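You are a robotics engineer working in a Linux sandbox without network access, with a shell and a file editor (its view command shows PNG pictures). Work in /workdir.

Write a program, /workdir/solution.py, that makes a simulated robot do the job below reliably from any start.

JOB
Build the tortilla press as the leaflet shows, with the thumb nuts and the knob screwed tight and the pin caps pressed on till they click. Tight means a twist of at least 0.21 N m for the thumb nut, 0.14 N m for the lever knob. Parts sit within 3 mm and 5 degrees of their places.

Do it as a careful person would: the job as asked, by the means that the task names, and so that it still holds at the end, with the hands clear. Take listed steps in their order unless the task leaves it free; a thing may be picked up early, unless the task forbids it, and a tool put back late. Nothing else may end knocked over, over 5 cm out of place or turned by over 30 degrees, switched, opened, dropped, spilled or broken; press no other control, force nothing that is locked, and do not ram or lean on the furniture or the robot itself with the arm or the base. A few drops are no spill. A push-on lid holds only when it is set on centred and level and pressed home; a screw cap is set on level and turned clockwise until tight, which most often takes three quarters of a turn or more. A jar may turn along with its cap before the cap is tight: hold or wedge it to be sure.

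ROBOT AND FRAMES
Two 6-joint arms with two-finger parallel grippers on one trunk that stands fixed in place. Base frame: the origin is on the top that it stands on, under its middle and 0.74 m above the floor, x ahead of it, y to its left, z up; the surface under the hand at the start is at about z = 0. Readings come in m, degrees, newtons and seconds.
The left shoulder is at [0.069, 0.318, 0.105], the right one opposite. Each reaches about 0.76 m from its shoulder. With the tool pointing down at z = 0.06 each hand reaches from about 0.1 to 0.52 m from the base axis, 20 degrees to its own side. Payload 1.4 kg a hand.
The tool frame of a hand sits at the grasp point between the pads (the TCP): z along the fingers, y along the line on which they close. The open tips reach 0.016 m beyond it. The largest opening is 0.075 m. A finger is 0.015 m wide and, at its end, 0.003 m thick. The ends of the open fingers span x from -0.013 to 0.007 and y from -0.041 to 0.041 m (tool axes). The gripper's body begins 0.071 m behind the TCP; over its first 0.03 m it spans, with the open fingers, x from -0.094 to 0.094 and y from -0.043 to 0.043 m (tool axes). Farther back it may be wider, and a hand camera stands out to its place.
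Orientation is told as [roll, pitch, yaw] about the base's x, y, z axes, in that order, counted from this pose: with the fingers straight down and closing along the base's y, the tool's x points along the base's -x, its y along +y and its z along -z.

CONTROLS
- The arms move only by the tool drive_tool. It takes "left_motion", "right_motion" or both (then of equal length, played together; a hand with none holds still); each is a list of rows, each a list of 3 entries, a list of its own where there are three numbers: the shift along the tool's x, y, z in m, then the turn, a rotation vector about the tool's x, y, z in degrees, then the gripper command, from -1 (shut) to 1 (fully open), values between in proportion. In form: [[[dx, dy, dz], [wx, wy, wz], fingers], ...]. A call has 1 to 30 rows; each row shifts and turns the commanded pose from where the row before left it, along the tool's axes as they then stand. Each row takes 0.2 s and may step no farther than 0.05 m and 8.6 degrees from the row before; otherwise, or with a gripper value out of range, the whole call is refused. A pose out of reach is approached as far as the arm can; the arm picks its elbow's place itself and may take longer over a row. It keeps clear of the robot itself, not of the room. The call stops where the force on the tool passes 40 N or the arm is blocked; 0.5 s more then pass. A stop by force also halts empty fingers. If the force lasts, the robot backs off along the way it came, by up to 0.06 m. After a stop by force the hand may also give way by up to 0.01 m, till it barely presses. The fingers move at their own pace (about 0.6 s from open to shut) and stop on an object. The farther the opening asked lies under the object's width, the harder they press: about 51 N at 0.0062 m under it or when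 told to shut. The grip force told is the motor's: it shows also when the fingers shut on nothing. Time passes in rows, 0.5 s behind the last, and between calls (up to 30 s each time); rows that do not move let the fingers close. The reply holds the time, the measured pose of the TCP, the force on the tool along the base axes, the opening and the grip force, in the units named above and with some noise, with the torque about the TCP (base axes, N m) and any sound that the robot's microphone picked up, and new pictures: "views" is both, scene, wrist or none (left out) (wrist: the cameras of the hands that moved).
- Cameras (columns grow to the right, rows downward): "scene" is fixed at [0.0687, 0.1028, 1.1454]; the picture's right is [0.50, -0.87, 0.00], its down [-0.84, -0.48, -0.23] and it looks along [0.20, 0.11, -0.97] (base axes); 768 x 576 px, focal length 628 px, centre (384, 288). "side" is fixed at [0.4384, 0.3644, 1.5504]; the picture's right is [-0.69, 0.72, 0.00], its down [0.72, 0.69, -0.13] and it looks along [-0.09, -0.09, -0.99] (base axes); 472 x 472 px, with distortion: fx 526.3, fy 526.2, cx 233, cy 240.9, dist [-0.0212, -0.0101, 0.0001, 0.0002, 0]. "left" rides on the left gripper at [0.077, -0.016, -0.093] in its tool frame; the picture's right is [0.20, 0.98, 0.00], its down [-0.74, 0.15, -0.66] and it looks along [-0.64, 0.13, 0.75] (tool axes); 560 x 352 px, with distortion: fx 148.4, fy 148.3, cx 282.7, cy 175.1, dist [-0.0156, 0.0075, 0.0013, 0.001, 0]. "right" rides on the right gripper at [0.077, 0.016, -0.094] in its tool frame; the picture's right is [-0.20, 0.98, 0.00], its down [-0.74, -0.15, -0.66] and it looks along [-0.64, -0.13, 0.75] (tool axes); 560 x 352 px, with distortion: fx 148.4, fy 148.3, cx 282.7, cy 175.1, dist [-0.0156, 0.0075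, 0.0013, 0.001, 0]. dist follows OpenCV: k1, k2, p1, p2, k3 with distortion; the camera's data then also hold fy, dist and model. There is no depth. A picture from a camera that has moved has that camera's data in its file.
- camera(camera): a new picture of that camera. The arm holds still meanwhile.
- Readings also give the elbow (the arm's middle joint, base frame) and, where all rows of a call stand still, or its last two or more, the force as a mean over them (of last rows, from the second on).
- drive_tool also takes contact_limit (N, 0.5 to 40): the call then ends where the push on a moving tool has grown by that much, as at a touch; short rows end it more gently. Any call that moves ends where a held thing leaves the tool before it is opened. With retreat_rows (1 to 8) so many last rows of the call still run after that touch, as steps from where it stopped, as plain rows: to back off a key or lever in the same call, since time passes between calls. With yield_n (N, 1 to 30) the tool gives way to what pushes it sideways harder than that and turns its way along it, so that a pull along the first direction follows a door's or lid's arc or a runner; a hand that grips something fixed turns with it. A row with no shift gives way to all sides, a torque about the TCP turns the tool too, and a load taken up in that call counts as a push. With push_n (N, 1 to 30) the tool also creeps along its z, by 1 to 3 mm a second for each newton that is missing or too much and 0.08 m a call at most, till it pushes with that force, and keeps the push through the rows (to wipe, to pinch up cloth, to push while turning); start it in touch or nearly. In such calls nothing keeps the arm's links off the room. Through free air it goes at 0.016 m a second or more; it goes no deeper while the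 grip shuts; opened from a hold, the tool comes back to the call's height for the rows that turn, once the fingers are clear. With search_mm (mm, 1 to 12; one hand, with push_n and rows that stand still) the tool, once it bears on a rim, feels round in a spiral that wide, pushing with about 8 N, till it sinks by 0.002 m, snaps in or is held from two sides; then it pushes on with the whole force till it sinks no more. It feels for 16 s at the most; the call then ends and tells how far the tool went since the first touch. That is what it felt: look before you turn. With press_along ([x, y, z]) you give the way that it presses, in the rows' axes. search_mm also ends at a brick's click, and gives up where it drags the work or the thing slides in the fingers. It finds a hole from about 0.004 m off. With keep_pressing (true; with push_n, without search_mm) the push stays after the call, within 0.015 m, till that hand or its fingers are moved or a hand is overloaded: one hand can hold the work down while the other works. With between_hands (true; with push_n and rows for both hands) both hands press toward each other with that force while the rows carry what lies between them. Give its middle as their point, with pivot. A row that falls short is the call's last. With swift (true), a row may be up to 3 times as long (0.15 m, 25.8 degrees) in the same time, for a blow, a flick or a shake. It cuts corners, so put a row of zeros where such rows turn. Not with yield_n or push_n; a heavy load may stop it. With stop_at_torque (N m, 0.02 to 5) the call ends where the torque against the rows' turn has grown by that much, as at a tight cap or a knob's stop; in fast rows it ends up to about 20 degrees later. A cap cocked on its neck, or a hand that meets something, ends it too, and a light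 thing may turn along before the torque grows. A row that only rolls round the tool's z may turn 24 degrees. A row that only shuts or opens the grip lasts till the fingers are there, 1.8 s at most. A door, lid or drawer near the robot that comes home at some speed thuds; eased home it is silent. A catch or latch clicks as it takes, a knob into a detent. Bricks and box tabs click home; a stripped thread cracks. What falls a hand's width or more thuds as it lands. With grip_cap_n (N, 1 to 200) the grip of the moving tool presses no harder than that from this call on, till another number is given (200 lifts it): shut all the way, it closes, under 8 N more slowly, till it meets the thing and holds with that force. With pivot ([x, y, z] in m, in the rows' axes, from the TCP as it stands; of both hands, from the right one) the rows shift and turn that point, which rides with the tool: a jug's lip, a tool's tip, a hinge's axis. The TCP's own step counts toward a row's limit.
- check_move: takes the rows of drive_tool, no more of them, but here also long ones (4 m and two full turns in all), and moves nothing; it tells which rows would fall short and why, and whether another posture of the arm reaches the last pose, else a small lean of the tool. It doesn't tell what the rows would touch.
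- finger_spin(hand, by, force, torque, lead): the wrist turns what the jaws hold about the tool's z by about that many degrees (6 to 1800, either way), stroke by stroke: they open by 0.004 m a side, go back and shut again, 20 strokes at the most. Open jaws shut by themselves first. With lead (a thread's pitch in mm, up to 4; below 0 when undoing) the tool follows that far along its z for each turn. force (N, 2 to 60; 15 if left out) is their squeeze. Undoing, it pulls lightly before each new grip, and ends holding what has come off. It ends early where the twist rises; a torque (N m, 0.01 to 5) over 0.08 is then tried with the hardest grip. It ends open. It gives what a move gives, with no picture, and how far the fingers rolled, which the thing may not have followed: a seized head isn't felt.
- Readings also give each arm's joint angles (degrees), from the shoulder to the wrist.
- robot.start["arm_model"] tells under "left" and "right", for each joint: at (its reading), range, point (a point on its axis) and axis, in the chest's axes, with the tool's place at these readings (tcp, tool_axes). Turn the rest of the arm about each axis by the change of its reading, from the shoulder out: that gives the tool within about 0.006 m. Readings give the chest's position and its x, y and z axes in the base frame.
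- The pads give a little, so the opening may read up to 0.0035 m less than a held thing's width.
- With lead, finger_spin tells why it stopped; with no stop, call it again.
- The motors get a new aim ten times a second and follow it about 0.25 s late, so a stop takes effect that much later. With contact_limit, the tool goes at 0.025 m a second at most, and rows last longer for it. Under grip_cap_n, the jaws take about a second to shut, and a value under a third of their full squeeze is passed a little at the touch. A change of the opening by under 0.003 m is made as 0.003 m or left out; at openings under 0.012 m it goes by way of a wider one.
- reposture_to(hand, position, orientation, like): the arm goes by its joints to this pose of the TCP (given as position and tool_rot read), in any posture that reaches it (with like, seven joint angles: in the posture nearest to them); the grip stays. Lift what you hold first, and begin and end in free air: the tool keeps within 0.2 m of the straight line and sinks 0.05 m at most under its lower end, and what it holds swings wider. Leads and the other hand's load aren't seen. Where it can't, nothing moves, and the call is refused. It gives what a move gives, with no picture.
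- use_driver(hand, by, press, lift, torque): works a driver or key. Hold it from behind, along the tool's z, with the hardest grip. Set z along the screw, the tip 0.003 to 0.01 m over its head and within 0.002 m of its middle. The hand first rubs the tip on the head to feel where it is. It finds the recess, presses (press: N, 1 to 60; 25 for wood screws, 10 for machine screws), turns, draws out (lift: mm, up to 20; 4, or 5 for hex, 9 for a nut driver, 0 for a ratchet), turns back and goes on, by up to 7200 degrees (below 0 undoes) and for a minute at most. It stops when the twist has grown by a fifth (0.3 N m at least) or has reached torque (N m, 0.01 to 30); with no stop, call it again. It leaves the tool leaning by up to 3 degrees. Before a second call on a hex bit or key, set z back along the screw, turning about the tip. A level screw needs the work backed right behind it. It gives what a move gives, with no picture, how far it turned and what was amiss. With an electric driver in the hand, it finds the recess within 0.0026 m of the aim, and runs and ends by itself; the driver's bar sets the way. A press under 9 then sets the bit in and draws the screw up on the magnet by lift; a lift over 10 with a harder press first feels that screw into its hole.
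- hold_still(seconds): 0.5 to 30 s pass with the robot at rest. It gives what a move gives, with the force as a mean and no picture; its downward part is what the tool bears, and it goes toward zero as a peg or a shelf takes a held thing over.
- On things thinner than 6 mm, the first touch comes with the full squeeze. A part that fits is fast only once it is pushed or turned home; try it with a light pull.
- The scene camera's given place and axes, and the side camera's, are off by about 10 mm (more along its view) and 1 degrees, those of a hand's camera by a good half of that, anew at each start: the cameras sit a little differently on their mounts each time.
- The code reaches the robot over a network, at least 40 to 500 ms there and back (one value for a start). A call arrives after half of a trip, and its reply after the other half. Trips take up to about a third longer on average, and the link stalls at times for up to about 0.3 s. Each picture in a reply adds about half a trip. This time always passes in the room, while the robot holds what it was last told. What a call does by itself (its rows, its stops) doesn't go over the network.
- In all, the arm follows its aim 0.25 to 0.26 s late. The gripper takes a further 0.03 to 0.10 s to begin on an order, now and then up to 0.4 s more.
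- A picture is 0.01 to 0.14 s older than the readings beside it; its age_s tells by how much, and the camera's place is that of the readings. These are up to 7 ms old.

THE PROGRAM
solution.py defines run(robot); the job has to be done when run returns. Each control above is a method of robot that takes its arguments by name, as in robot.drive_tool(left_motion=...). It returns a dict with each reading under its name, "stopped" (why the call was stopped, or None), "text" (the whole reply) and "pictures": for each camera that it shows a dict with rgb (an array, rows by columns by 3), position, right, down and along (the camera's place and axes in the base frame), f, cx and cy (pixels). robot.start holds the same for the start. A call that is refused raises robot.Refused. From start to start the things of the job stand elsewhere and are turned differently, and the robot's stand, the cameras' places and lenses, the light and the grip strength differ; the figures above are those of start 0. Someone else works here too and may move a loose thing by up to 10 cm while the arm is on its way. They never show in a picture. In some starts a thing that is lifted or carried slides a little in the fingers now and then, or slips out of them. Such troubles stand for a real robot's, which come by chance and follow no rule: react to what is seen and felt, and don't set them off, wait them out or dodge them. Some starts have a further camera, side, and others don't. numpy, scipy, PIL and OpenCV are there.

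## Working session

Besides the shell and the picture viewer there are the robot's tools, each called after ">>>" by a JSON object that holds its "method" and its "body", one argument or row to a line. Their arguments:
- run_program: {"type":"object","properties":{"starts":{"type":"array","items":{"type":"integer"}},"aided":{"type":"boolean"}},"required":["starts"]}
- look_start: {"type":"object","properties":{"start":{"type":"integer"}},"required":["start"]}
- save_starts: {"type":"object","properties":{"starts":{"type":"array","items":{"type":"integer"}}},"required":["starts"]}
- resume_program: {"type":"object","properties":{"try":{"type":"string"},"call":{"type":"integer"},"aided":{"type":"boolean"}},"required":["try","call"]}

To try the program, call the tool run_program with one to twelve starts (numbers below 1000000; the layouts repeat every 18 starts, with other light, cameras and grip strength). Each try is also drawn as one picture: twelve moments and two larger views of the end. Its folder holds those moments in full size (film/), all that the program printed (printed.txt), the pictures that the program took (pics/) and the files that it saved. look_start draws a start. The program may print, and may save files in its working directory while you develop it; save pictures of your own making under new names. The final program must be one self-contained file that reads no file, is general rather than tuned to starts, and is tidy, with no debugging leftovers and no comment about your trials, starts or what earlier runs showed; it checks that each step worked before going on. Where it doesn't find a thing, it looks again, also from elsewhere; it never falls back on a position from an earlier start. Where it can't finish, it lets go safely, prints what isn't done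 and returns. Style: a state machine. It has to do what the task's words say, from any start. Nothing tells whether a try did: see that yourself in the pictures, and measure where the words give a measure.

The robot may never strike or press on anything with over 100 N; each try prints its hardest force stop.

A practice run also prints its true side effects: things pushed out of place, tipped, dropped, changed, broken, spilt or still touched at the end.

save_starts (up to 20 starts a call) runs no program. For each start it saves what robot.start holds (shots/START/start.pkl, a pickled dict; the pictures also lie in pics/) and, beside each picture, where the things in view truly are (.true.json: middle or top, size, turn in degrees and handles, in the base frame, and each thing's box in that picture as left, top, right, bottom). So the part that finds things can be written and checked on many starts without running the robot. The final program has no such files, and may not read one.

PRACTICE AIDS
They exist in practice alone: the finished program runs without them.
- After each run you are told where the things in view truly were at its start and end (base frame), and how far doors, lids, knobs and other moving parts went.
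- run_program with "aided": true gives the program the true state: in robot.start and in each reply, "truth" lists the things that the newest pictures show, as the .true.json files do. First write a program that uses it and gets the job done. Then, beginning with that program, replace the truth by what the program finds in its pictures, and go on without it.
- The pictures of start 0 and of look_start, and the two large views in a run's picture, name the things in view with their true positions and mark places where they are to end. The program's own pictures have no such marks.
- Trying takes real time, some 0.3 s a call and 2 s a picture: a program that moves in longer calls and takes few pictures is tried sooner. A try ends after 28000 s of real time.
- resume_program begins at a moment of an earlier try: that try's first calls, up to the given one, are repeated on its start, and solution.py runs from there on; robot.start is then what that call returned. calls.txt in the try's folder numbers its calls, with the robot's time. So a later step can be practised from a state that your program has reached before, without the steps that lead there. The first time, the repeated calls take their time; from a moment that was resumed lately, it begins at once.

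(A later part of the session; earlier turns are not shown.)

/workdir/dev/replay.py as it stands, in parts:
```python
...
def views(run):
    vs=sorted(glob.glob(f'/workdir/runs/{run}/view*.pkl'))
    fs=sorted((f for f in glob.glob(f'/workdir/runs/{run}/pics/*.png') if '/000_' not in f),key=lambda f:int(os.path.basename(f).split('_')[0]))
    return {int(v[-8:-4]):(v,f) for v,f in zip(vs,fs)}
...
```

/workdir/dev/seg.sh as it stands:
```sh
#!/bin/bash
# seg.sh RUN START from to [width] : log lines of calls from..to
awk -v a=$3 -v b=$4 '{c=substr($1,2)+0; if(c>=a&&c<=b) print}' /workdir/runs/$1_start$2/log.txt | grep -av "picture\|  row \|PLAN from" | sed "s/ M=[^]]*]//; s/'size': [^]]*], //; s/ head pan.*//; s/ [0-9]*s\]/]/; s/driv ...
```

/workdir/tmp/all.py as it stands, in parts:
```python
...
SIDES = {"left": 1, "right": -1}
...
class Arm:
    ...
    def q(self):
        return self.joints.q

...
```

View /workdir/tmp/a.png

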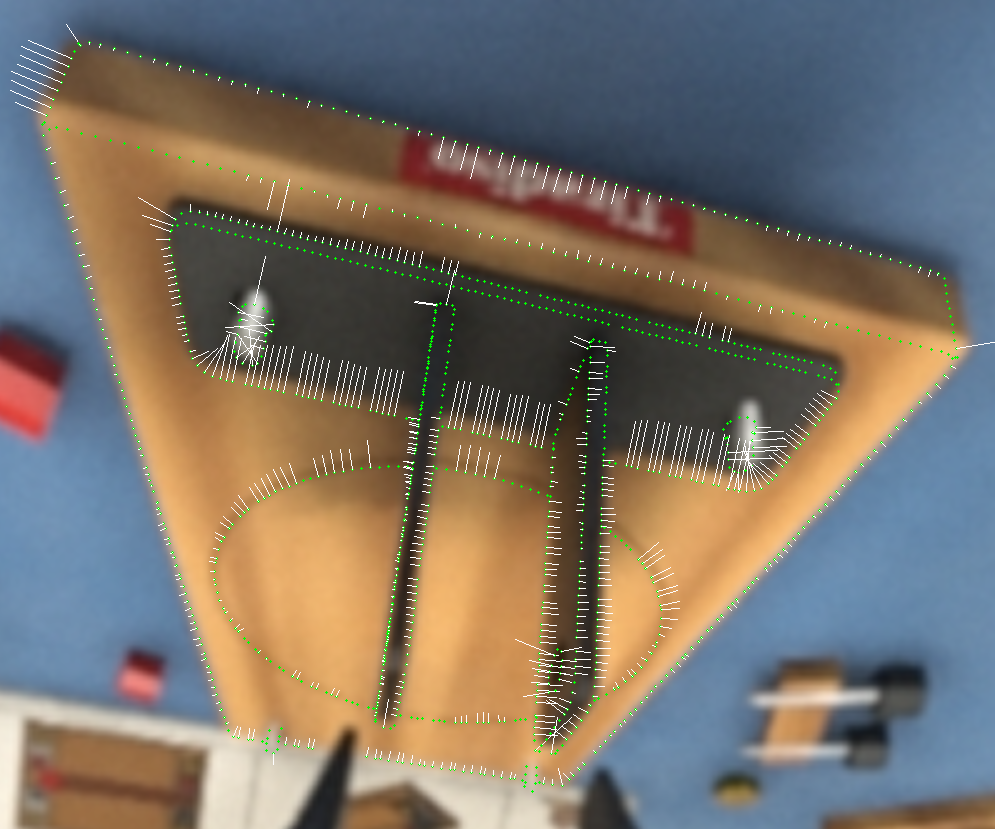

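```bash
cd /workdir/dev; export OMP_NUM_THREADS=1; python - <<'E'
from replay import *
for s in range(36,45):
    o=[]
    for c in('left','right','scene'):
        d=json.load(open(f'/workdir/runs/035_start{s}/pics/000_{c}.json')); o.append((round(d['f'],1),d['cx'],d['cy'],(d.get('dist') or [0])[0]))
    print(s,o)
E
grep -n "def draw_base" -A14 ../src/s02*; grep -n "def draw_bracket" -A16 ../src/s02*; sed -n 1,135p ../src/s02* | grep -n "def \|^[A-Z_, ]* = "
```

```text
36 [(148.4, 282.7, 175.1, -0.0156), (148.4, 282.7, 175.1, -0.0156), (635.2, 384.0, 288.0, 0)]
37 [(148.4, 282.7, 175.1, -0.0156), (148.4, 282.7, 175.1, -0.0156), (728.5, 384.0, 288.0, 0)]
38 [(148.4, 282.7, 175.1, -0.0156), (148.4, 282.7, 175.1, -0.0156), (567.3, 384.0, 288.0, 0)]
39 [(148.4, 282.7, 175.1, -0.0156), (148.4, 282.7, 175.1, -0.0156), (511.7, 384.0, 288.0, 0)]
40 [(148.4, 282.7, 175.1, -0.0156), (148.4, 282.7, 175.1, -0.0156), (601.1, 384.0, 288.0, 0)]
41 [(148.4, 282.7, 175.1, -0.0156), (148.4, 282.7, 175.1, -0.0156), (791.3, 384.0, 288.0, 0)]
42 [(148.4, 282.7, 175.1, -0.0156), (148.4, 282.7, 175.1, -0.0156), (743.1, 384.0, 288.0, 0)]
43 [(148.4, 282.7, 175.1, -0.0156), (148.4, 282.7, 175.1, -0.0156), (690.8, 384.0, 288.0, 0)]
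44 [(148.4, 282.7, 175.1, -0.0156), (148.4, 282.7, 175.1, -0.0156), (304.8, 384.0, 288.0, 0)]
155:def draw_base():
156-    shape = Shape(2.5).prism(oblong(-145.1, 145.1, -95.2, 95.2, 4.5), -0.8, BOARD_TOP, fillet=3)
157-    shape.circle(82, (0, 0), BOARD_TOP, 1, kind=LINE, corners=96)
158-    for centre in STUDS:
159-        stud(shape, centre, BOARD_TOP, STUD_TOP)
160-    return shape
161-
162-
163-def draw_bracket(reach, stud_y, hole_z):
164-    shape = Shape().prism(oblong(-18, 18, -reach, reach, 5.2), 0.6, FOOT)
165-    ear = oblong(FOOT, hole_z + EAR_ABOVE_HOLE, -13.8, 13.8, (4.7, 0, 0, 4.7))
166-    for side in (-1, 1):
167-        shape.circle(3.8, (0, side * stud_y), FOOT, 1)
168-        shape.prism(ear, side * EAR_INSIDE, side * EAR_OUTSIDE, "y")
169-        shape.circle(4.8, (hole_z, 0), side * EAR_INSIDE, -side, "y")
163:def draw_bracket(reach, stud_y, hole_z):
164-    shape = Shape().prism(oblong(-18, 18, -reach, reach, 5.2), 0.6, FOOT)
165-    ear = oblong(FOOT, hole_z + EAR_ABOVE_HOLE, -13.8, 13.8, (4.7, 0, 0, 4.7))
166-    for side in (-1, 1):
167-        shape.circle(3.8, (0, side * stud_y), FOOT, 1)
168-        shape.prism(ear, side * EAR_INSIDE, side * EAR_OUTSIDE, "y")
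169-        shape.circle(4.8, (hole_z, 0), side * EAR_INSIDE, -side, "y")
170-        shape.circle(4.8, (hole_z, 0), side * EAR_OUTSIDE, side, "y")
171-    return shape
172-
173-
174-def draw_plate():
175-    shape = Shape(2).prism(oblong(-90, 90, -90, 90, 12), 0.9, 17.2, rounding=12)
176-    shape.prism(oblong(18, RIB_TOP, -75, 132, (4.7, 4.7, 0, 4.7)), -14.1, 14.1, "y", fillet=0.6)
177-    for side in (-1, 1):
178-        shape.circle(4.4, (HINGE_HOLE_Z, PLATE_HOLE_X), side * 14.1, side, "y")
179-        stud(shape, (PEGS_X + side * 25, 0), RIB_TOP, PEG_TOP, 3.75)
5:SMOOTH, CREASE, LINE = 0, 1, 2
6:AXES = {"z": [0, 1, 2], "y": [1, 2, 0]}
9:def ring(outline, level, axis="z"):
14:def disc(radius, centre=(0, 0), corners=24):
19:def octagon(across):
24:def oblong(u0, u1, v0, v1, radius=0):
36:    def __init__(self, step=1.5):
40:    def edges(self, starts, ends, faces_a, faces_b, kinds, fillets=0.0):
50:    def loft(self, rings, fillet=0.0, sharp=40, unseen=(), rounding=0.0):
52:        G = np.array(rings, float)
53:        H = np.roll(G, -1, 1)
74:    def prism(self, outline, a, b, axis="z", **options):
77:    def lathe(self, profile, centre=(0, 0), axis="z", **options):
82:    def circle(self, radius, centre, level, facing, axis="z", kind=CREASE, corners=24):
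84:        G = ring(disc(radius, centre, corners), level, axis)
88:    def join(self, other, T):
90:        R = T[:3, :3].T
97:    def done(self):
108:    def facing(self, eye):
114:    def rounded(self, chosen, eye):
121:    def hides(self, eye, points, grow=-0.2 * MM):
```

```bash
cd /workdir/dev; export OMP_NUM_THREADS=1; cat > t_prof.py <<'E'
from replay import *
from scipy.optimize import curve_fit
from scipy.special import erf
# edge profile on the fingers' silhouettes against bright backgrounds
for s in range(36,45):
  out=[]
  for cam in SIDES:
    run=f'035_start{s}'; vs=views(run); prof=[]
    for c in list(vs)[::5]:
        v=pickle.load(open(vs[c][0],'rb'))
        if v['camera']!=cam: continue
        g=cv2.imread(vs[c][1])[...,2].astype(np.float32); G=cv2.GaussianBlur(g,(0,0),1.0); gx,gy=cv2.Sobel(G,cv2.CV_32F,1,0)/8,cv2.Sobel(G,cv2.CV_32F,0,1)/8; m=np.hypot(gx,gy)
        ys,xs=np.nonzero(m>18); 
        if len(ys)<10: continue
        i=np.random.default_rng(0).integers(len(ys),size=400); P=np.c_[xs[i],ys[i]].astype(np.float32); N=np.c_[gx[ys[i],xs[i]],gy[ys[i],xs[i]]]/m[ys[i],xs[i]][:,None]
        st=np.arange(-9,9.1,.25); A=cv2.remap(g,(P[:,None]+N[:,None]*st[:,None]).astype(np.float32),None,cv2.INTER_CUBIC)
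        for a in A:
            lo,hi=a[:10].mean(),a[-10:].mean()
            if hi>150 and lo<55 and a[:10].std()<2.5 and a[-10:].std()<2.5:
                t=(a-lo)/(hi-lo); x0=st[-1]-t.sum()*.25+.125
                if abs(x0)<1.5: prof.append(np.interp(np.arange(-6,6.1,.5)+x0,st,t))
    if len(prof)>10:
        p=np.median(prof,0); x=np.arange(-6,6.1,.5); q=np.interp([.1,.25,.5,.75,.9],np.maximum.accumulate(p)+x*1e-6,x); out.append(f'{cam[0]} n={len(prof)} {q.round(2)} over {p.max():.2f} {p.min():.2f}')
  print(s,*out)
E
python t_prof.py
```

```text
36 l n=653 [-0.98 -0.5   0.04  0.61  1.1 ] over 1.01 0.00 r n=315 [-0.75 -0.33  0.13  0.54  0.88] over 1.02 0.00
37 l n=389 [-0.93 -0.42  0.1   0.59  0.96] over 1.02 0.00 r n=860 [-1.48 -0.72  0.09  0.87  1.55] over 1.00 0.00
38 l n=1292 [-1.33 -0.69  0.02  0.76  1.39] over 1.00 0.00 r n=684 [-0.99 -0.53  0.04  0.61  1.06] over 1.01 0.00
39 l n=319 [-1.43 -0.66  0.13  0.91  1.5 ] over 1.00 0.00 r n=82 [-1.25 -0.56  0.1   0.75  1.3 ] over 1.01 0.00
40 l n=1035 [-1.51 -0.7   0.13  0.92  1.6 ] over 1.00 0.00 r n=684 [-0.69 -0.28  0.16  0.54  0.86] over 1.04 0.00
41 l n=274 [-1.25 -0.67 -0.02  0.68  1.32] over 1.00 0.00 r n=277 [-0.9  -0.34  0.17  0.63  0.96] over 1.01 0.00
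42 l n=805 [-1.   -0.51  0.06  0.62  1.07] over 1.01 0.00 r n=1128 [-0.7  -0.31  0.12  0.52  0.84] over 1.03 0.00
43 l n=941 [-0.96 -0.51  0.03  0.55  0.98] over 1.01 -0.00 r n=501 [-0.97 -0.46  0.12  0.69  1.13] over 1.01 0.00
44 l n=975 [-1.17 -0.59  0.07  0.66  1.12] over 1.00 0.00 r n=818 [-0.74 -0.37  0.06  0.45  0.79] over 1.04 -0.02
```

```bash
cd /workdir/dev; ./seg.sh 035 39 134 170 150 | grep -av "TRUTH {name: press base" | grep -a "see\|SHORT\|LEFT\|WORK\|STATE"; echo; ./seg.sh 035 44 184 203 260 | grep -av "TRUTH\|see" | cut -c1-330; grep -a "^\[187" ../runs/035_start44/log.txt | grep -a "row [5-9] \|row 1[0-2] \|PLAN"
```

```text
[135] see nut OK 0.38/67 0.39/67 0.41/64 d [0.2 -0.2 0. -0.4 -0.2 -0. ] sd [0.42 0.53 0.53 1.09 0.83 0.15] 0.08s
[135] STATE fit thumb nut 1
[137] see base OK 0.35/1593 0.35/1596 0.35/1601 d [3. -0.3 0.2 0. 0. -0.1] sd [0.22 0.21 0.25 0.08 0.09 0.09] 0.40s
[137] see nut OK 0.26/67 0.26/67 0.26/68 d [0. -0.1 0. -0.1 -0. 0. ] sd [0.41 0.49 0.52 0.98 0.78 0.15] 0.06s
[141] see base OK 0.35/1579 0.35/1582 0.36/1578 d [-0.3 -0.1 0.1 -0. 0. -0. ] sd [0.2 0.2 0.22 0.07 0.08 0.08] 0.39s
[141] see nut OK 0.28/67 0.28/67 0.28/67 d [0. -0. -0. -0. 0. -0.] sd [0.4 0.47 0.51 0.9 0.75 0.15] 0.06s
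[144] see base OK 0.35/1586 0.35/1584 0.35/1585 d [0.3 0.9 -0. 0. 0. 0.2] sd [0.19 0.19 0.22 0.07 0.08 0.07] 0.39s
[144] see nut OK 0.26/67 0.26/67 0.25/68 d [0. -0. -0. -0.1 0. -0. ] sd [0.39 0.45 0.51 0.84 0.72 0.15] 0.06s
[145] WORK 3.8 force 0.0 taps 10 [-0.42 -0.4 3.8 -0.19 0.11 -0.33]
[146] WORK 3.6 force 0 taps 10 [-0.75 -0.18 3.65 -0.34 0.36 -0.44]
[148] WORK 3.6 force 0.0 taps 9 [-0.43 -0.88 3.6 -0.39 0.21 -0.15]
[150] WORK 3.7 force 0.0 taps 8 [-0.82 -0.84 3.75 -0.32 0.36 -0.31]
[152] WORK 3.9 force 0.0 taps 7 [-0.56 -0.96 3.93 -0.34 0.58 -0.18]
[154] WORK 3.8 force 0.0 taps 6 [0.42 -0.25 3.77 -0.51 0.23 -0.27]
[156] WORK 3.9 force 0.0 taps 5 [-0.78 -1.01 3.93 -0.34 0.45 -0.37]
[158] WORK 3.9 force 0.0 taps 4 [-0.6 -1.13 3.86 -0.49 0.37 -0.05]
[160] WORK 3.6 force 0.0 taps 3 [-1.45 -0.49 3.59 -0.35 0.56 -0.35]
[162] WORK 4.0 force 0.0 taps 2 [-0.27 -1.07 3.99 -0.24 0.28 -0.14]
[164] WORK 4.2 force 0.0 taps 1 [-0.34 -0.77 4.19 -0.45 0.27 -0.02]
[166] WORK 3.9 force 0.0 taps 0 [-1. -0.78 3.86 -0.48 0.47 -0.25]
[167] see base OK 0.36/1622 0.36/1633 0.36/1626 d [-0.2 -0.9 -0.5 0.1 0.2 -0.1] sd [0.2 0.2 0.24 0.08 0.09 0.08] 0.39s
[167] see nut OK 0.28/67 0.28/68 0.29/66 d [0. -0. -0. -0.1 0. -0. ] sd [0.38 0.44 0.5 0.8 0.7 0.15] 0.06s
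[167] SHORT 3.857122793681598 OFF 5.183811969103821 [0.89 -3.32 3.88 -0.73 0.52 -0.12]

[184] l n=10 p=[232.06 315.54 50.99] lag=[0.14 -0.97 -0.5 ] dq=[-2.49 -1.68 0.75 -2.84 4.79 -0.65] F=[-3.1, 1.2, 0.7] w=26.0/17.0 {swift: True, stop_at_torque: 0.25, grip_cap_n: 18} 
[184] STROKE 130 2088 None
[185] l n=10 p=[228.19 317.63 51.6 ] lag=[1.98 1.15 -0.49] dq=[-1.79 -1.53 0.65 -3.41 3.33 2.4 ] F=[1.3, 4.1, 0.8] w=40.9/0.1 {swift: True} 
[186] l n=10 p=[225.25 313.43 51.14] lag=[-6.26 -3.47 0.26] dq=[0.67 -2.3 2.03 -2.23 2.56 -6.82] F=[0.0, -0.5, 0.2] w=26.2/16.2 {swift: True, stop_at_torque: 0.25, grip_cap_n: 18} stopped in row 10 (left hand): the torque grew by the amount asked; the commande
[186] STROKE 120 2208 stopped in row 10 (left hand): the torque grew by the amount asked; the commanded pose is now the measured one
[187] l n=9 p=[225.75 312.38 56.56] lag=[0.08 -4.75 6.51] dq=[1.73 9.78 -5.04 0.74 -0.47 19.51] F=[-0.4, -1.6, 1.2] w=41.3/0.1 {swift: True} stopped in row 9 (left hand): the arm was blocked (arm near the robots body); the commanded pose is now the measured on
[188] TROUBLE was refused: row 2 steps farther than a row can; nothing moved
[188] STATE recover thumb nut 1
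[189] l n=14 p=[235.66 313.22 62.62] lag=[9.7 0.7 4.5] dq=[-3.97 -9.61 3.6 -4.64 2.26 -15.4 ] F=[-0.1, 2.6, -0.6] w=19.3/0.2 left hand out of reach, approached as far as the arm can: row 5 (row 5: the arm would meet the robots body; short by 0.001 m and 4.0 de
[190] l n=6 p=[234.8 312.14 62.83] lag=[7.71 -8.56 -32.81] dq=[-6.45 0.24 7.28 -12.35 3.09 -2.44] F=[0.3, 0.6, -0.7] w=49.2/0.1 stopped in row 2 (left hand): the arm was blocked (arm near the robots body); the commanded pose is now the measured one
[190] TROUBLE the left hand did not come free
[190] STATE recover thumb nut 1
[190] STATE tighten thumb nut 1
[191] reposture_to l n=0 p=[234.7 312.15 62.72] lag=[-0.1 0.1 -0.1] dq=[0.09 0.07 0. 0.03 -0.04 0.03] F=[0.5, 0.0, -0.7] w=49.2/0.0 
[192] l n=6 p=[229.79 317.49 77.15] lag=[1.65 0. -0.37] dq=[0.15 -0. 0.17 -0.49 -0.42 -0.15] F=[-0.6, -0.2, -0.3] w=40.4/0.1 
[194] l n=14 p=[228.74 316.94 73.21] lag=[0.53 0.02 -0.3 ] dq=[-0.23 0.07 -0.03 -0.11 0.16 -0.29] F=[0.4, -0.3, 1.1] w=40.4/0.1 
[196] l n=2 p=[228.31 316.29 62.15] lag=[0.1 -0.63 1.63] dq=[-0.55 -0.07 -0.37 0.4 0.29 -0.64] F=[0.0, 0.4, 0.2] w=40.4/0.1 
[197] l n=14 p=[227.82 316.56 57.55] lag=[-0.4 0.27 0.07] dq=[0.08 -0.09 0.09 -0.11 0.01 -0. ] F=[0.0, -0.3, -1.1] w=40.4/0.0 
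[198] l n=8 p=[228.27 315.16 57.71] lag=[-0.07 -2.68 -0.14] dq=[14.7 -6.85 6.68 -1.54 -6.27 -42.22] F=[1.0, -1.6, 1.0] w=25.6/9.3 {swift: True, stop_at_torque: 0.25, grip_cap_n: 18} stopped in row 6 (left hand): the torque grew by the amount asked; the command
[198] STROKE 39 39 stopped in row 6 (left hand): the torque grew by the amount asked; the commanded pose is now the measured one
[199] l n=29 p=[228.51 314.84 57.63] lag=[0.11 -2.26 -0.01] dq=[14.22 -6.82 6.54 -1.57 -5.98 -40.87] F=[-0.5, 0.5, 1.0] w=25.0/56.7 {swift: False, stop_at_torque: 0.3, grip_cap_n: 200} stopped in row 4 (left hand): the torque grew by the amount asked; the comm
[199] STROKE 1 39 stopped in row 4 (left hand): the torque grew by the amount asked; the commanded pose is now the measured one
[200] l n=4 p=[228.92 315.03 58.15] lag=[0.4 0.5 0.5] dq=[0.13 -0.17 -0.01 -0.12 0.01 0.12] F=[-0.1, -0.1, 1.0] w=33.1/0.1 
[201] l n=6 p=[229.75 316.33 90.92] lag=[0.84 1.62 -2.25] dq=[0.39 0.28 0.29 -0.7 0.03 0.31] F=[-1.0, -0.1, -2.4] w=33.1/0.0 
[202] LEFT True 0.8166038922161375 [0.2 0.14 -0.78 -0.05 0. 0.09]
[202] STATE review thumb nut 1
[202] STATE tick_off thumb nut 1
[203] hold_still {seconds: 0.5} 
[203] CHECKPOINT tick_off done=3
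[203] STATE choose thumb nut 2
[187 424s] drive_tool l n=9 p=[225.75 312.38  56.56] lag=[ 0.08 -4.75  6.51] dq=[ 1.73  9.78 -5.04  0.74 -0.47 19.51] F=[-0.4, -1.6, 1.2] M=[-0.04, 0.08, 0.02] w=41.3/0.1 {'swift': True} stopped in row 9 (left hand): the arm was blocked (arm near the robot's body); the commanded pose is now the measured one head pan, tilt: [23.2, 61.5] | stopped in row 9 (left hand): the arm was blocked (arm near the robot's body); the commanded pose is now the measured one
[187 424s] PLAN from [  9.2   9.7  28.2  73.7  -2.1 -16.4] now [ 37.5 -23.4  55.   63.6 -20.3 -95.7]
[187 424s]   row 5 [ 28.8   0.7  37.8  69.9 -16.2 -51.1] [234. 305.  59.]
[187 424s]   row 6 [ 33.2  -5.6  43.4  67.4 -18.5 -64. ] [234. 306.  59.]
[187 424s]   row 7 [ 36.5 -13.3  49.2  65.  -20.2 -78.5] [233. 306.  57.]
[187 424s]   row 8 [ 37.8 -22.6  55.   63.4 -20.9 -95.1] [232. 306.  55.]
[187 424s]   row 9 [  35.7  -33.2   60.1   62.8  -19.9 -115.2] [229. 306.  52.]
```

```bash
cd /workdir/dev; sed -n 1,153p ../src/s02* | sed -n 36,153p; sed -n 181,224p ../src/s02*
```

```text
    def __init__(self, step=1.5):
        self.step = step
        self.samples, self.solids, self.boxes = [], [], []

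    def edges(self, starts, ends, faces_a, faces_b, kinds, fillets=0.0):
        kinds, fillets = np.broadcast_to(kinds, len(starts)), np.broadcast_to(fillets, len(starts))
        for a, b, face_a, face_b, kind, fillet in zip(starts, ends, faces_a, faces_b, kinds, fillets):
            length = norm(b - a)
            count = max(1, round(length / self.step))
            shares = (np.arange(count)[:, None] + 0.5) / count
            common = np.r_[(b - a) / length, face_a, face_b, kind, length / count * MM, fillet * MM]
            self.samples.append(np.c_[(a + (b - a) * shares) * MM, np.tile(common, (count, 1))])
        return self

    def loft(self, rings, fillet=0.0, sharp=40, unseen=(), rounding=0.0):
        """A solid through rings of points; those numbered in unseen show no edge."""
        G = np.array(rings, float)
        H = np.roll(G, -1, 1)
        centre = G.mean((0, 1))
        sides = unit(np.cross(H[1:] - G[:-1], G[1:] - H[:-1]))
        outward = (G[1:] + H[1:] + G[:-1] + H[:-1]) / 4 - centre
        sides *= np.sign((outward * sides).sum((1, 2)))[:, None, None]
        ends = [unit(np.cross(G[i] - G[i].mean(0), H[i] - G[i].mean(0)).sum(0)) for i in (0, -1)]
        ends = [e * np.sign(e @ (G[i].mean(0) - centre)) for e, i in zip(ends, (0, -1))]
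        faces = [np.broadcast_to(ends[0], G[0].shape), *sides, np.broadcast_to(ends[1], G[0].shape)]
        runs = [(G[i], H[i], faces[i], faces[i + 1]) for i in range(len(G)) if i not in unseen]
        runs += [(G[i], G[i + 1], side, np.roll(side, 1, 0)) for i, side in enumerate(sides)]
        for a, b, face_a, face_b in runs:
            bend = (face_a * face_b).sum(1)
            self.edges(a, b, face_a, face_b, (bend < np.cos(sharp * DEG)) * CREASE, (bend < 0.3) * fillet)
        hull = G.reshape(-1, 3) * MM
        normals = np.vstack([sides.reshape(-1, 3), ends])
        low, high = hull.min(0), hull.max(0)
        middle = (low + high) / 2
        self.solids.append((normals, (hull @ normals.T).max(0), middle, norm(hull - middle).max()))
        self.boxes.append((middle, (high - low) / 2, rounding * MM))
        return self

    def prism(self, outline, a, b, axis="z", **options):
        return self.loft([ring(outline, a, axis), ring(outline, b, axis)], **options)

    def lathe(self, profile, centre=(0, 0), axis="z", **options):
        rounding = max(r for r, _ in profile) if axis == "z" else 0
        rings = [ring(disc(r, centre), level, axis) for r, level in profile]
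        return self.loft(rings, rounding=rounding, **options)

    def circle(self, radius, centre, level, facing, axis="z", kind=CREASE, corners=24):
        """The rim of a hole, or a drawn line, on a flat face."""
        G = ring(disc(radius, centre, corners), level, axis)
        face = ring(np.zeros((corners, 2)), facing, axis)
        return self.edges(G, np.roll(G, -1, 0), face, face, kind)

    def join(self, other, T):
        """Adds the edges and solids of another shape, standing at T."""
        R = T[:3, :3].T
        self.samples.append(np.c_[apply(T, other.points), other.tangents @ R, other.faces_a @ R,
                                  other.faces_b @ R, other.kinds, other.lengths, other.fillets])
        self.solids += [(normals @ R, offsets + normals @ R @ T[:3, 3], apply(T, middle), radius)
                        for normals, offsets, middle, radius in other.solids]
        return self

    def done(self):
        table = np.vstack(self.samples)
        self.points, self.tangents, self.faces_a, self.faces_b = np.split(table[:, :12], 4, 1)
        self.kinds, self.lengths, self.fillets = table[:, 12:].T
        self.low, self.high = self.points.min(0), self.points.max(0)
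        self.middle = (self.low + self.high) / 2
        self.radius = norm(self.points - self.middle).max()
        cells = np.round(self.points / min(0.014, self.radius / 2))
        self.skeleton = self.points[np.unique(cells, axis=0, return_index=True)[1]]
        return self

    def facing(self, eye):
        """Which samples lie on an outline or a crease as seen from eye."""
        sight = eye - self.points
        a, b = (sight * self.faces_a).sum(1) > 0, (sight * self.faces_b).sum(1) > 0
        return np.flatnonzero((a != b) | (a & (self.kinds != SMOOTH)))

    def rounded(self, chosen, eye):
        """Where on their fillets the chosen samples show."""
        points, face_a, face_b = self.points[chosen], self.faces_a[chosen], self.faces_b[chosen]
        a, b = (((eye - points) * face).sum(1, keepdims=True) for face in (face_a, face_b))
        normals = unit(np.where(a * b > 0, face_a + face_b, face_a * np.abs(b) + face_b * np.abs(a)))
        return points + self.fillets[chosen, None] * (normals - face_a - face_b)

    def hides(self, eye, points, grow=-0.2 * MM):
        """Which points the solids, grown a little, hide from eye."""
        far = norm(points - eye)
        rays = (points - eye) / far[:, None]
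        hidden = np.zeros(len(points), bool)
        for normals, offsets, middle, radius in self.solids:
            along = rays @ (middle - eye)
            passing = ((middle - eye) ** 2).sum() - along ** 2 < (radius + 2 * abs(grow)) ** 2
            i = np.flatnonzero(passing & (along - radius < far) & ~hidden)
            if len(i) and (normals @ eye > offsets + grow).any():
                rate = rays[i] @ normals.T
                at = (offsets + grow - normals @ eye) / np.where(np.abs(rate) < 1e-9, 1e-9, rate)
                enter = np.maximum(np.where(rate < 0, at, -1).max(1), 0)
                hidden[i] = enter < np.minimum(np.where(rate >= 0, at, 9).min(1), far[i] - 0.3 * MM)
        return hidden


BOARD_TOP, STUD_TOP, FOOT = 26.0, 41.0, 4.0
FORK_X, FORK_STUD_Y, FORK_HOLE_Z = -118.0, 57.0, 78.0
HINGE_X, HINGE_STUD_Y, HINGE_HOLE_Z = 118.0, 68.0, 36.0
EAR_INSIDE, EAR_OUTSIDE, EAR_ABOVE_HOLE = 14.9, 18.7, 13.0
PLATE_HOLE_X, RIB_TOP, PEGS_X, PEG_TOP = 118.0, 50.0, -10.0, 62.0
PAD_TOP = 17.0
LEVER_HOLE_X, LEVER_HOLE_Z, LEVER_TOP, LEVER_STUD_X, LEVER_STUD_TOP = -110.0, 11.0, 22.0, 106.5, 33.0
SHANK, PIN_HEAD, CAP_HALF = 53.0, 17.0, 9.0
STUDS = [(x, side * y) for x, y in ((FORK_X, FORK_STUD_Y), (HINGE_X, HINGE_STUD_Y))
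         for side in (1, -1)]


def stud(shape, centre, bottom, top, radius=2.8):
    profile = [(radius, bottom), (radius, top - 1), (radius - 0.8, top)]
    return shape.lathe(profile, centre, sharp=95, unseen=(0,))



def draw_lever():
    shape = Shape().prism(oblong(0.4, LEVER_TOP + 0.2, -123.5, 123.5, 5), -14, 14, "y", fillet=0.5)
    for side in (-1, 1):
        shape.circle(4.3, (LEVER_HOLE_Z, LEVER_HOLE_X), side * 14, side, "y")
    return stud(shape, (LEVER_STUD_X, 0), LEVER_TOP, LEVER_STUD_TOP)


def draw_pad():
    shape = Shape().prism(oblong(-40, 40, -14, 14, 5), 0.7, PAD_TOP, rounding=5)
    return shape.circle(4.65, (-25, 0), PAD_TOP, 1).circle(4.65, (25, 0), PAD_TOP, 1)


def draw_nut():
    shape = Shape().lathe([(13.75, 5), (13.75, 14.6)], fillet=0.75)
    return shape.lathe([(8.5, 0.4), (8.5, 5)], unseen=(1,)).circle(3.1, (0, 0), 15.2, 1, corners=12)


def draw_knob():
    head = [(17.7, 16.3), (17.7, 28.2), (16.5, 30.6), (9.2, 33.7), (1, 34)]
    return Shape().lathe([(10.6, 0.3), (10.6, 16.3)], unseen=(1,)).lathe(head, sharp=70, fillet=0.6)


def draw_pin():
    """Its origin lies under the head; the shank points along -y."""
    shape = Shape().prism(octagon(21.8), 0, PIN_HEAD, "y", fillet=0.9, sharp=50)
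    return shape.lathe([(3.9, 0), (3.9, -45), (2.2, -SHANK)], axis="y", unseen=(0,))


def draw_cap():
    """Its mouth faces +y."""
    shape = Shape().prism(octagon(22), -CAP_HALF, CAP_HALF, "y", fillet=0.9)
    return shape.circle(5.2, (0, 0), CAP_HALF, 1, "y")


def draw_rest():
    shape = Shape().prism(oblong(-45, 45, -12, 12), 0.7, 8, unseen=(1,))
    for a, b in ((-45, -33.5), (-26.5, 26.5), (33.5, 45)):
        shape.prism(oblong(a, b, -12, 12), 8, 13, unseen=(0,))
    return shape


def draw_leaflet():
```

```bash
cd /workdir; python - <<'E'
import re
for s in range(36,45):
    L=open(f'runs/035_start{s}/log.txt',errors='ignore').read().split('\n'); out=[]; name=None
    for i,l in enumerate(L):
        if 'STATE fit' in l: name=l.split('STATE fit ')[1].replace('thumb ','').replace(' bracket','B').replace(' ',''); first=True; taps=10
        elif name and 'see base' in l and first and ' d [' in l and ' NO ' not in l: d=l.split(' d [')[1].split(']')[0].split(); first=False
        elif name and 'WORK' in l: taps=min(taps,int(l.split('taps ')[1].split()[0]))
        elif name and 'SHORT' in l:
            e=[float(x) for x in l.split('[')[-1].strip(']').split()]
            if name[:3] in('nut','lev','hin') and name[-3:] not in('pin','cap','ver'): out.append(f"{name[:4]}:{float(d[0]):.1f},{float(d[1]):.1f}>{e[2]:.1f}"+(f' T{10-taps}' if taps<10 else ''))
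            name=None
    print(s,*out)
E
```

```text
36 leve:0.0,0.3>-0.7 hing:-0.1,0.4>-0.3 nut1:1.1,0.3>-0.9 nut2:0.7,-0.5>-0.7 nut3:0.7,0.6>-0.5 nut4:0.2,-0.4>-1.0
37 leve:-1.0,0.3>-0.5 hing:0.5,-0.6>0.3 nut1:0.3,0.2>1.4 T7 nut2:1.0,-1.0>-0.8 nut3:1.0,-0.4>-0.7 nut4:-0.2,0.7>-0.0
38 leve:-1.1,-0.5>-0.5 hing:0.7,0.6>0.2 nut1:-1.1,-1.3>-0.7 nut2:0.8,0.1>-0.7 nut3:0.0,-0.3>0.2 nut4:-1.6,-0.5>0.8
39 leve:2.8,1.2>-0.9 T8 hing:-1.9,-0.2>0.3 T1 nut1:3.0,-0.3>3.9 T10
40 leve:1.9,-0.3>-0.2 T8 hing:0.5,0.1>-0.2 nut1:1.4,-0.2>0.1 T2 nut2:0.2,-1.3>-0.2 T3 nut3:-0.1,0.9>-0.1 nut4:0.4,0.1>-0.4
41 leve:0.1,0.1>0.1 hing:0.8,0.8>0.4 nut1:0.7,0.6>-0.7 nut2:-0.2,-0.6>-0.6 nut3:1.4,-0.5>-0.1
42 leve:1.3,2.4>0.2 hing:0.0,0.1>-0.3 nut1:-0.4,1.5>1.0 nut2:-2.7,-0.3>-0.2 nut3:-0.0,-0.1>-0.1 nut4:1.1,0.1>0.5 T3
43 leve:-0.6,0.2>-0.2 hing:0.5,0.1>0.6 nut1:-0.2,-0.2>-0.8 nut2:0.9,-0.2>-0.4 T1 nut3:0.4,-0.4>-0.2 nut4:-0.5,-0.6>-0.7
44 leve:-0.5,0.2>0.3 hing:0.6,0.1>0.1 nut1:-0.2,0.9>0.4 nut2:0.9,-0.3>-0.9 nut3:1.0,-0.3>-0.4 nut4:0.6,-0.2>0.3
```

```bash
cd /workdir; wc -l src/*
```

```text
   136 src/s01_math.py
   289 src/s02_shapes.py
   231 src/s03_vision.py
   129 src/s04_belief.py
   214 src/s05_arm.py
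   175 src/s06_space.py
   126 src/s07_grips.py
   245 src/s08_rig.py
   403 src/s09_search.py
   197 src/s10_plan.py
   182 src/s11_skills.py
   318 src/s12_job.py
  2645 total
```

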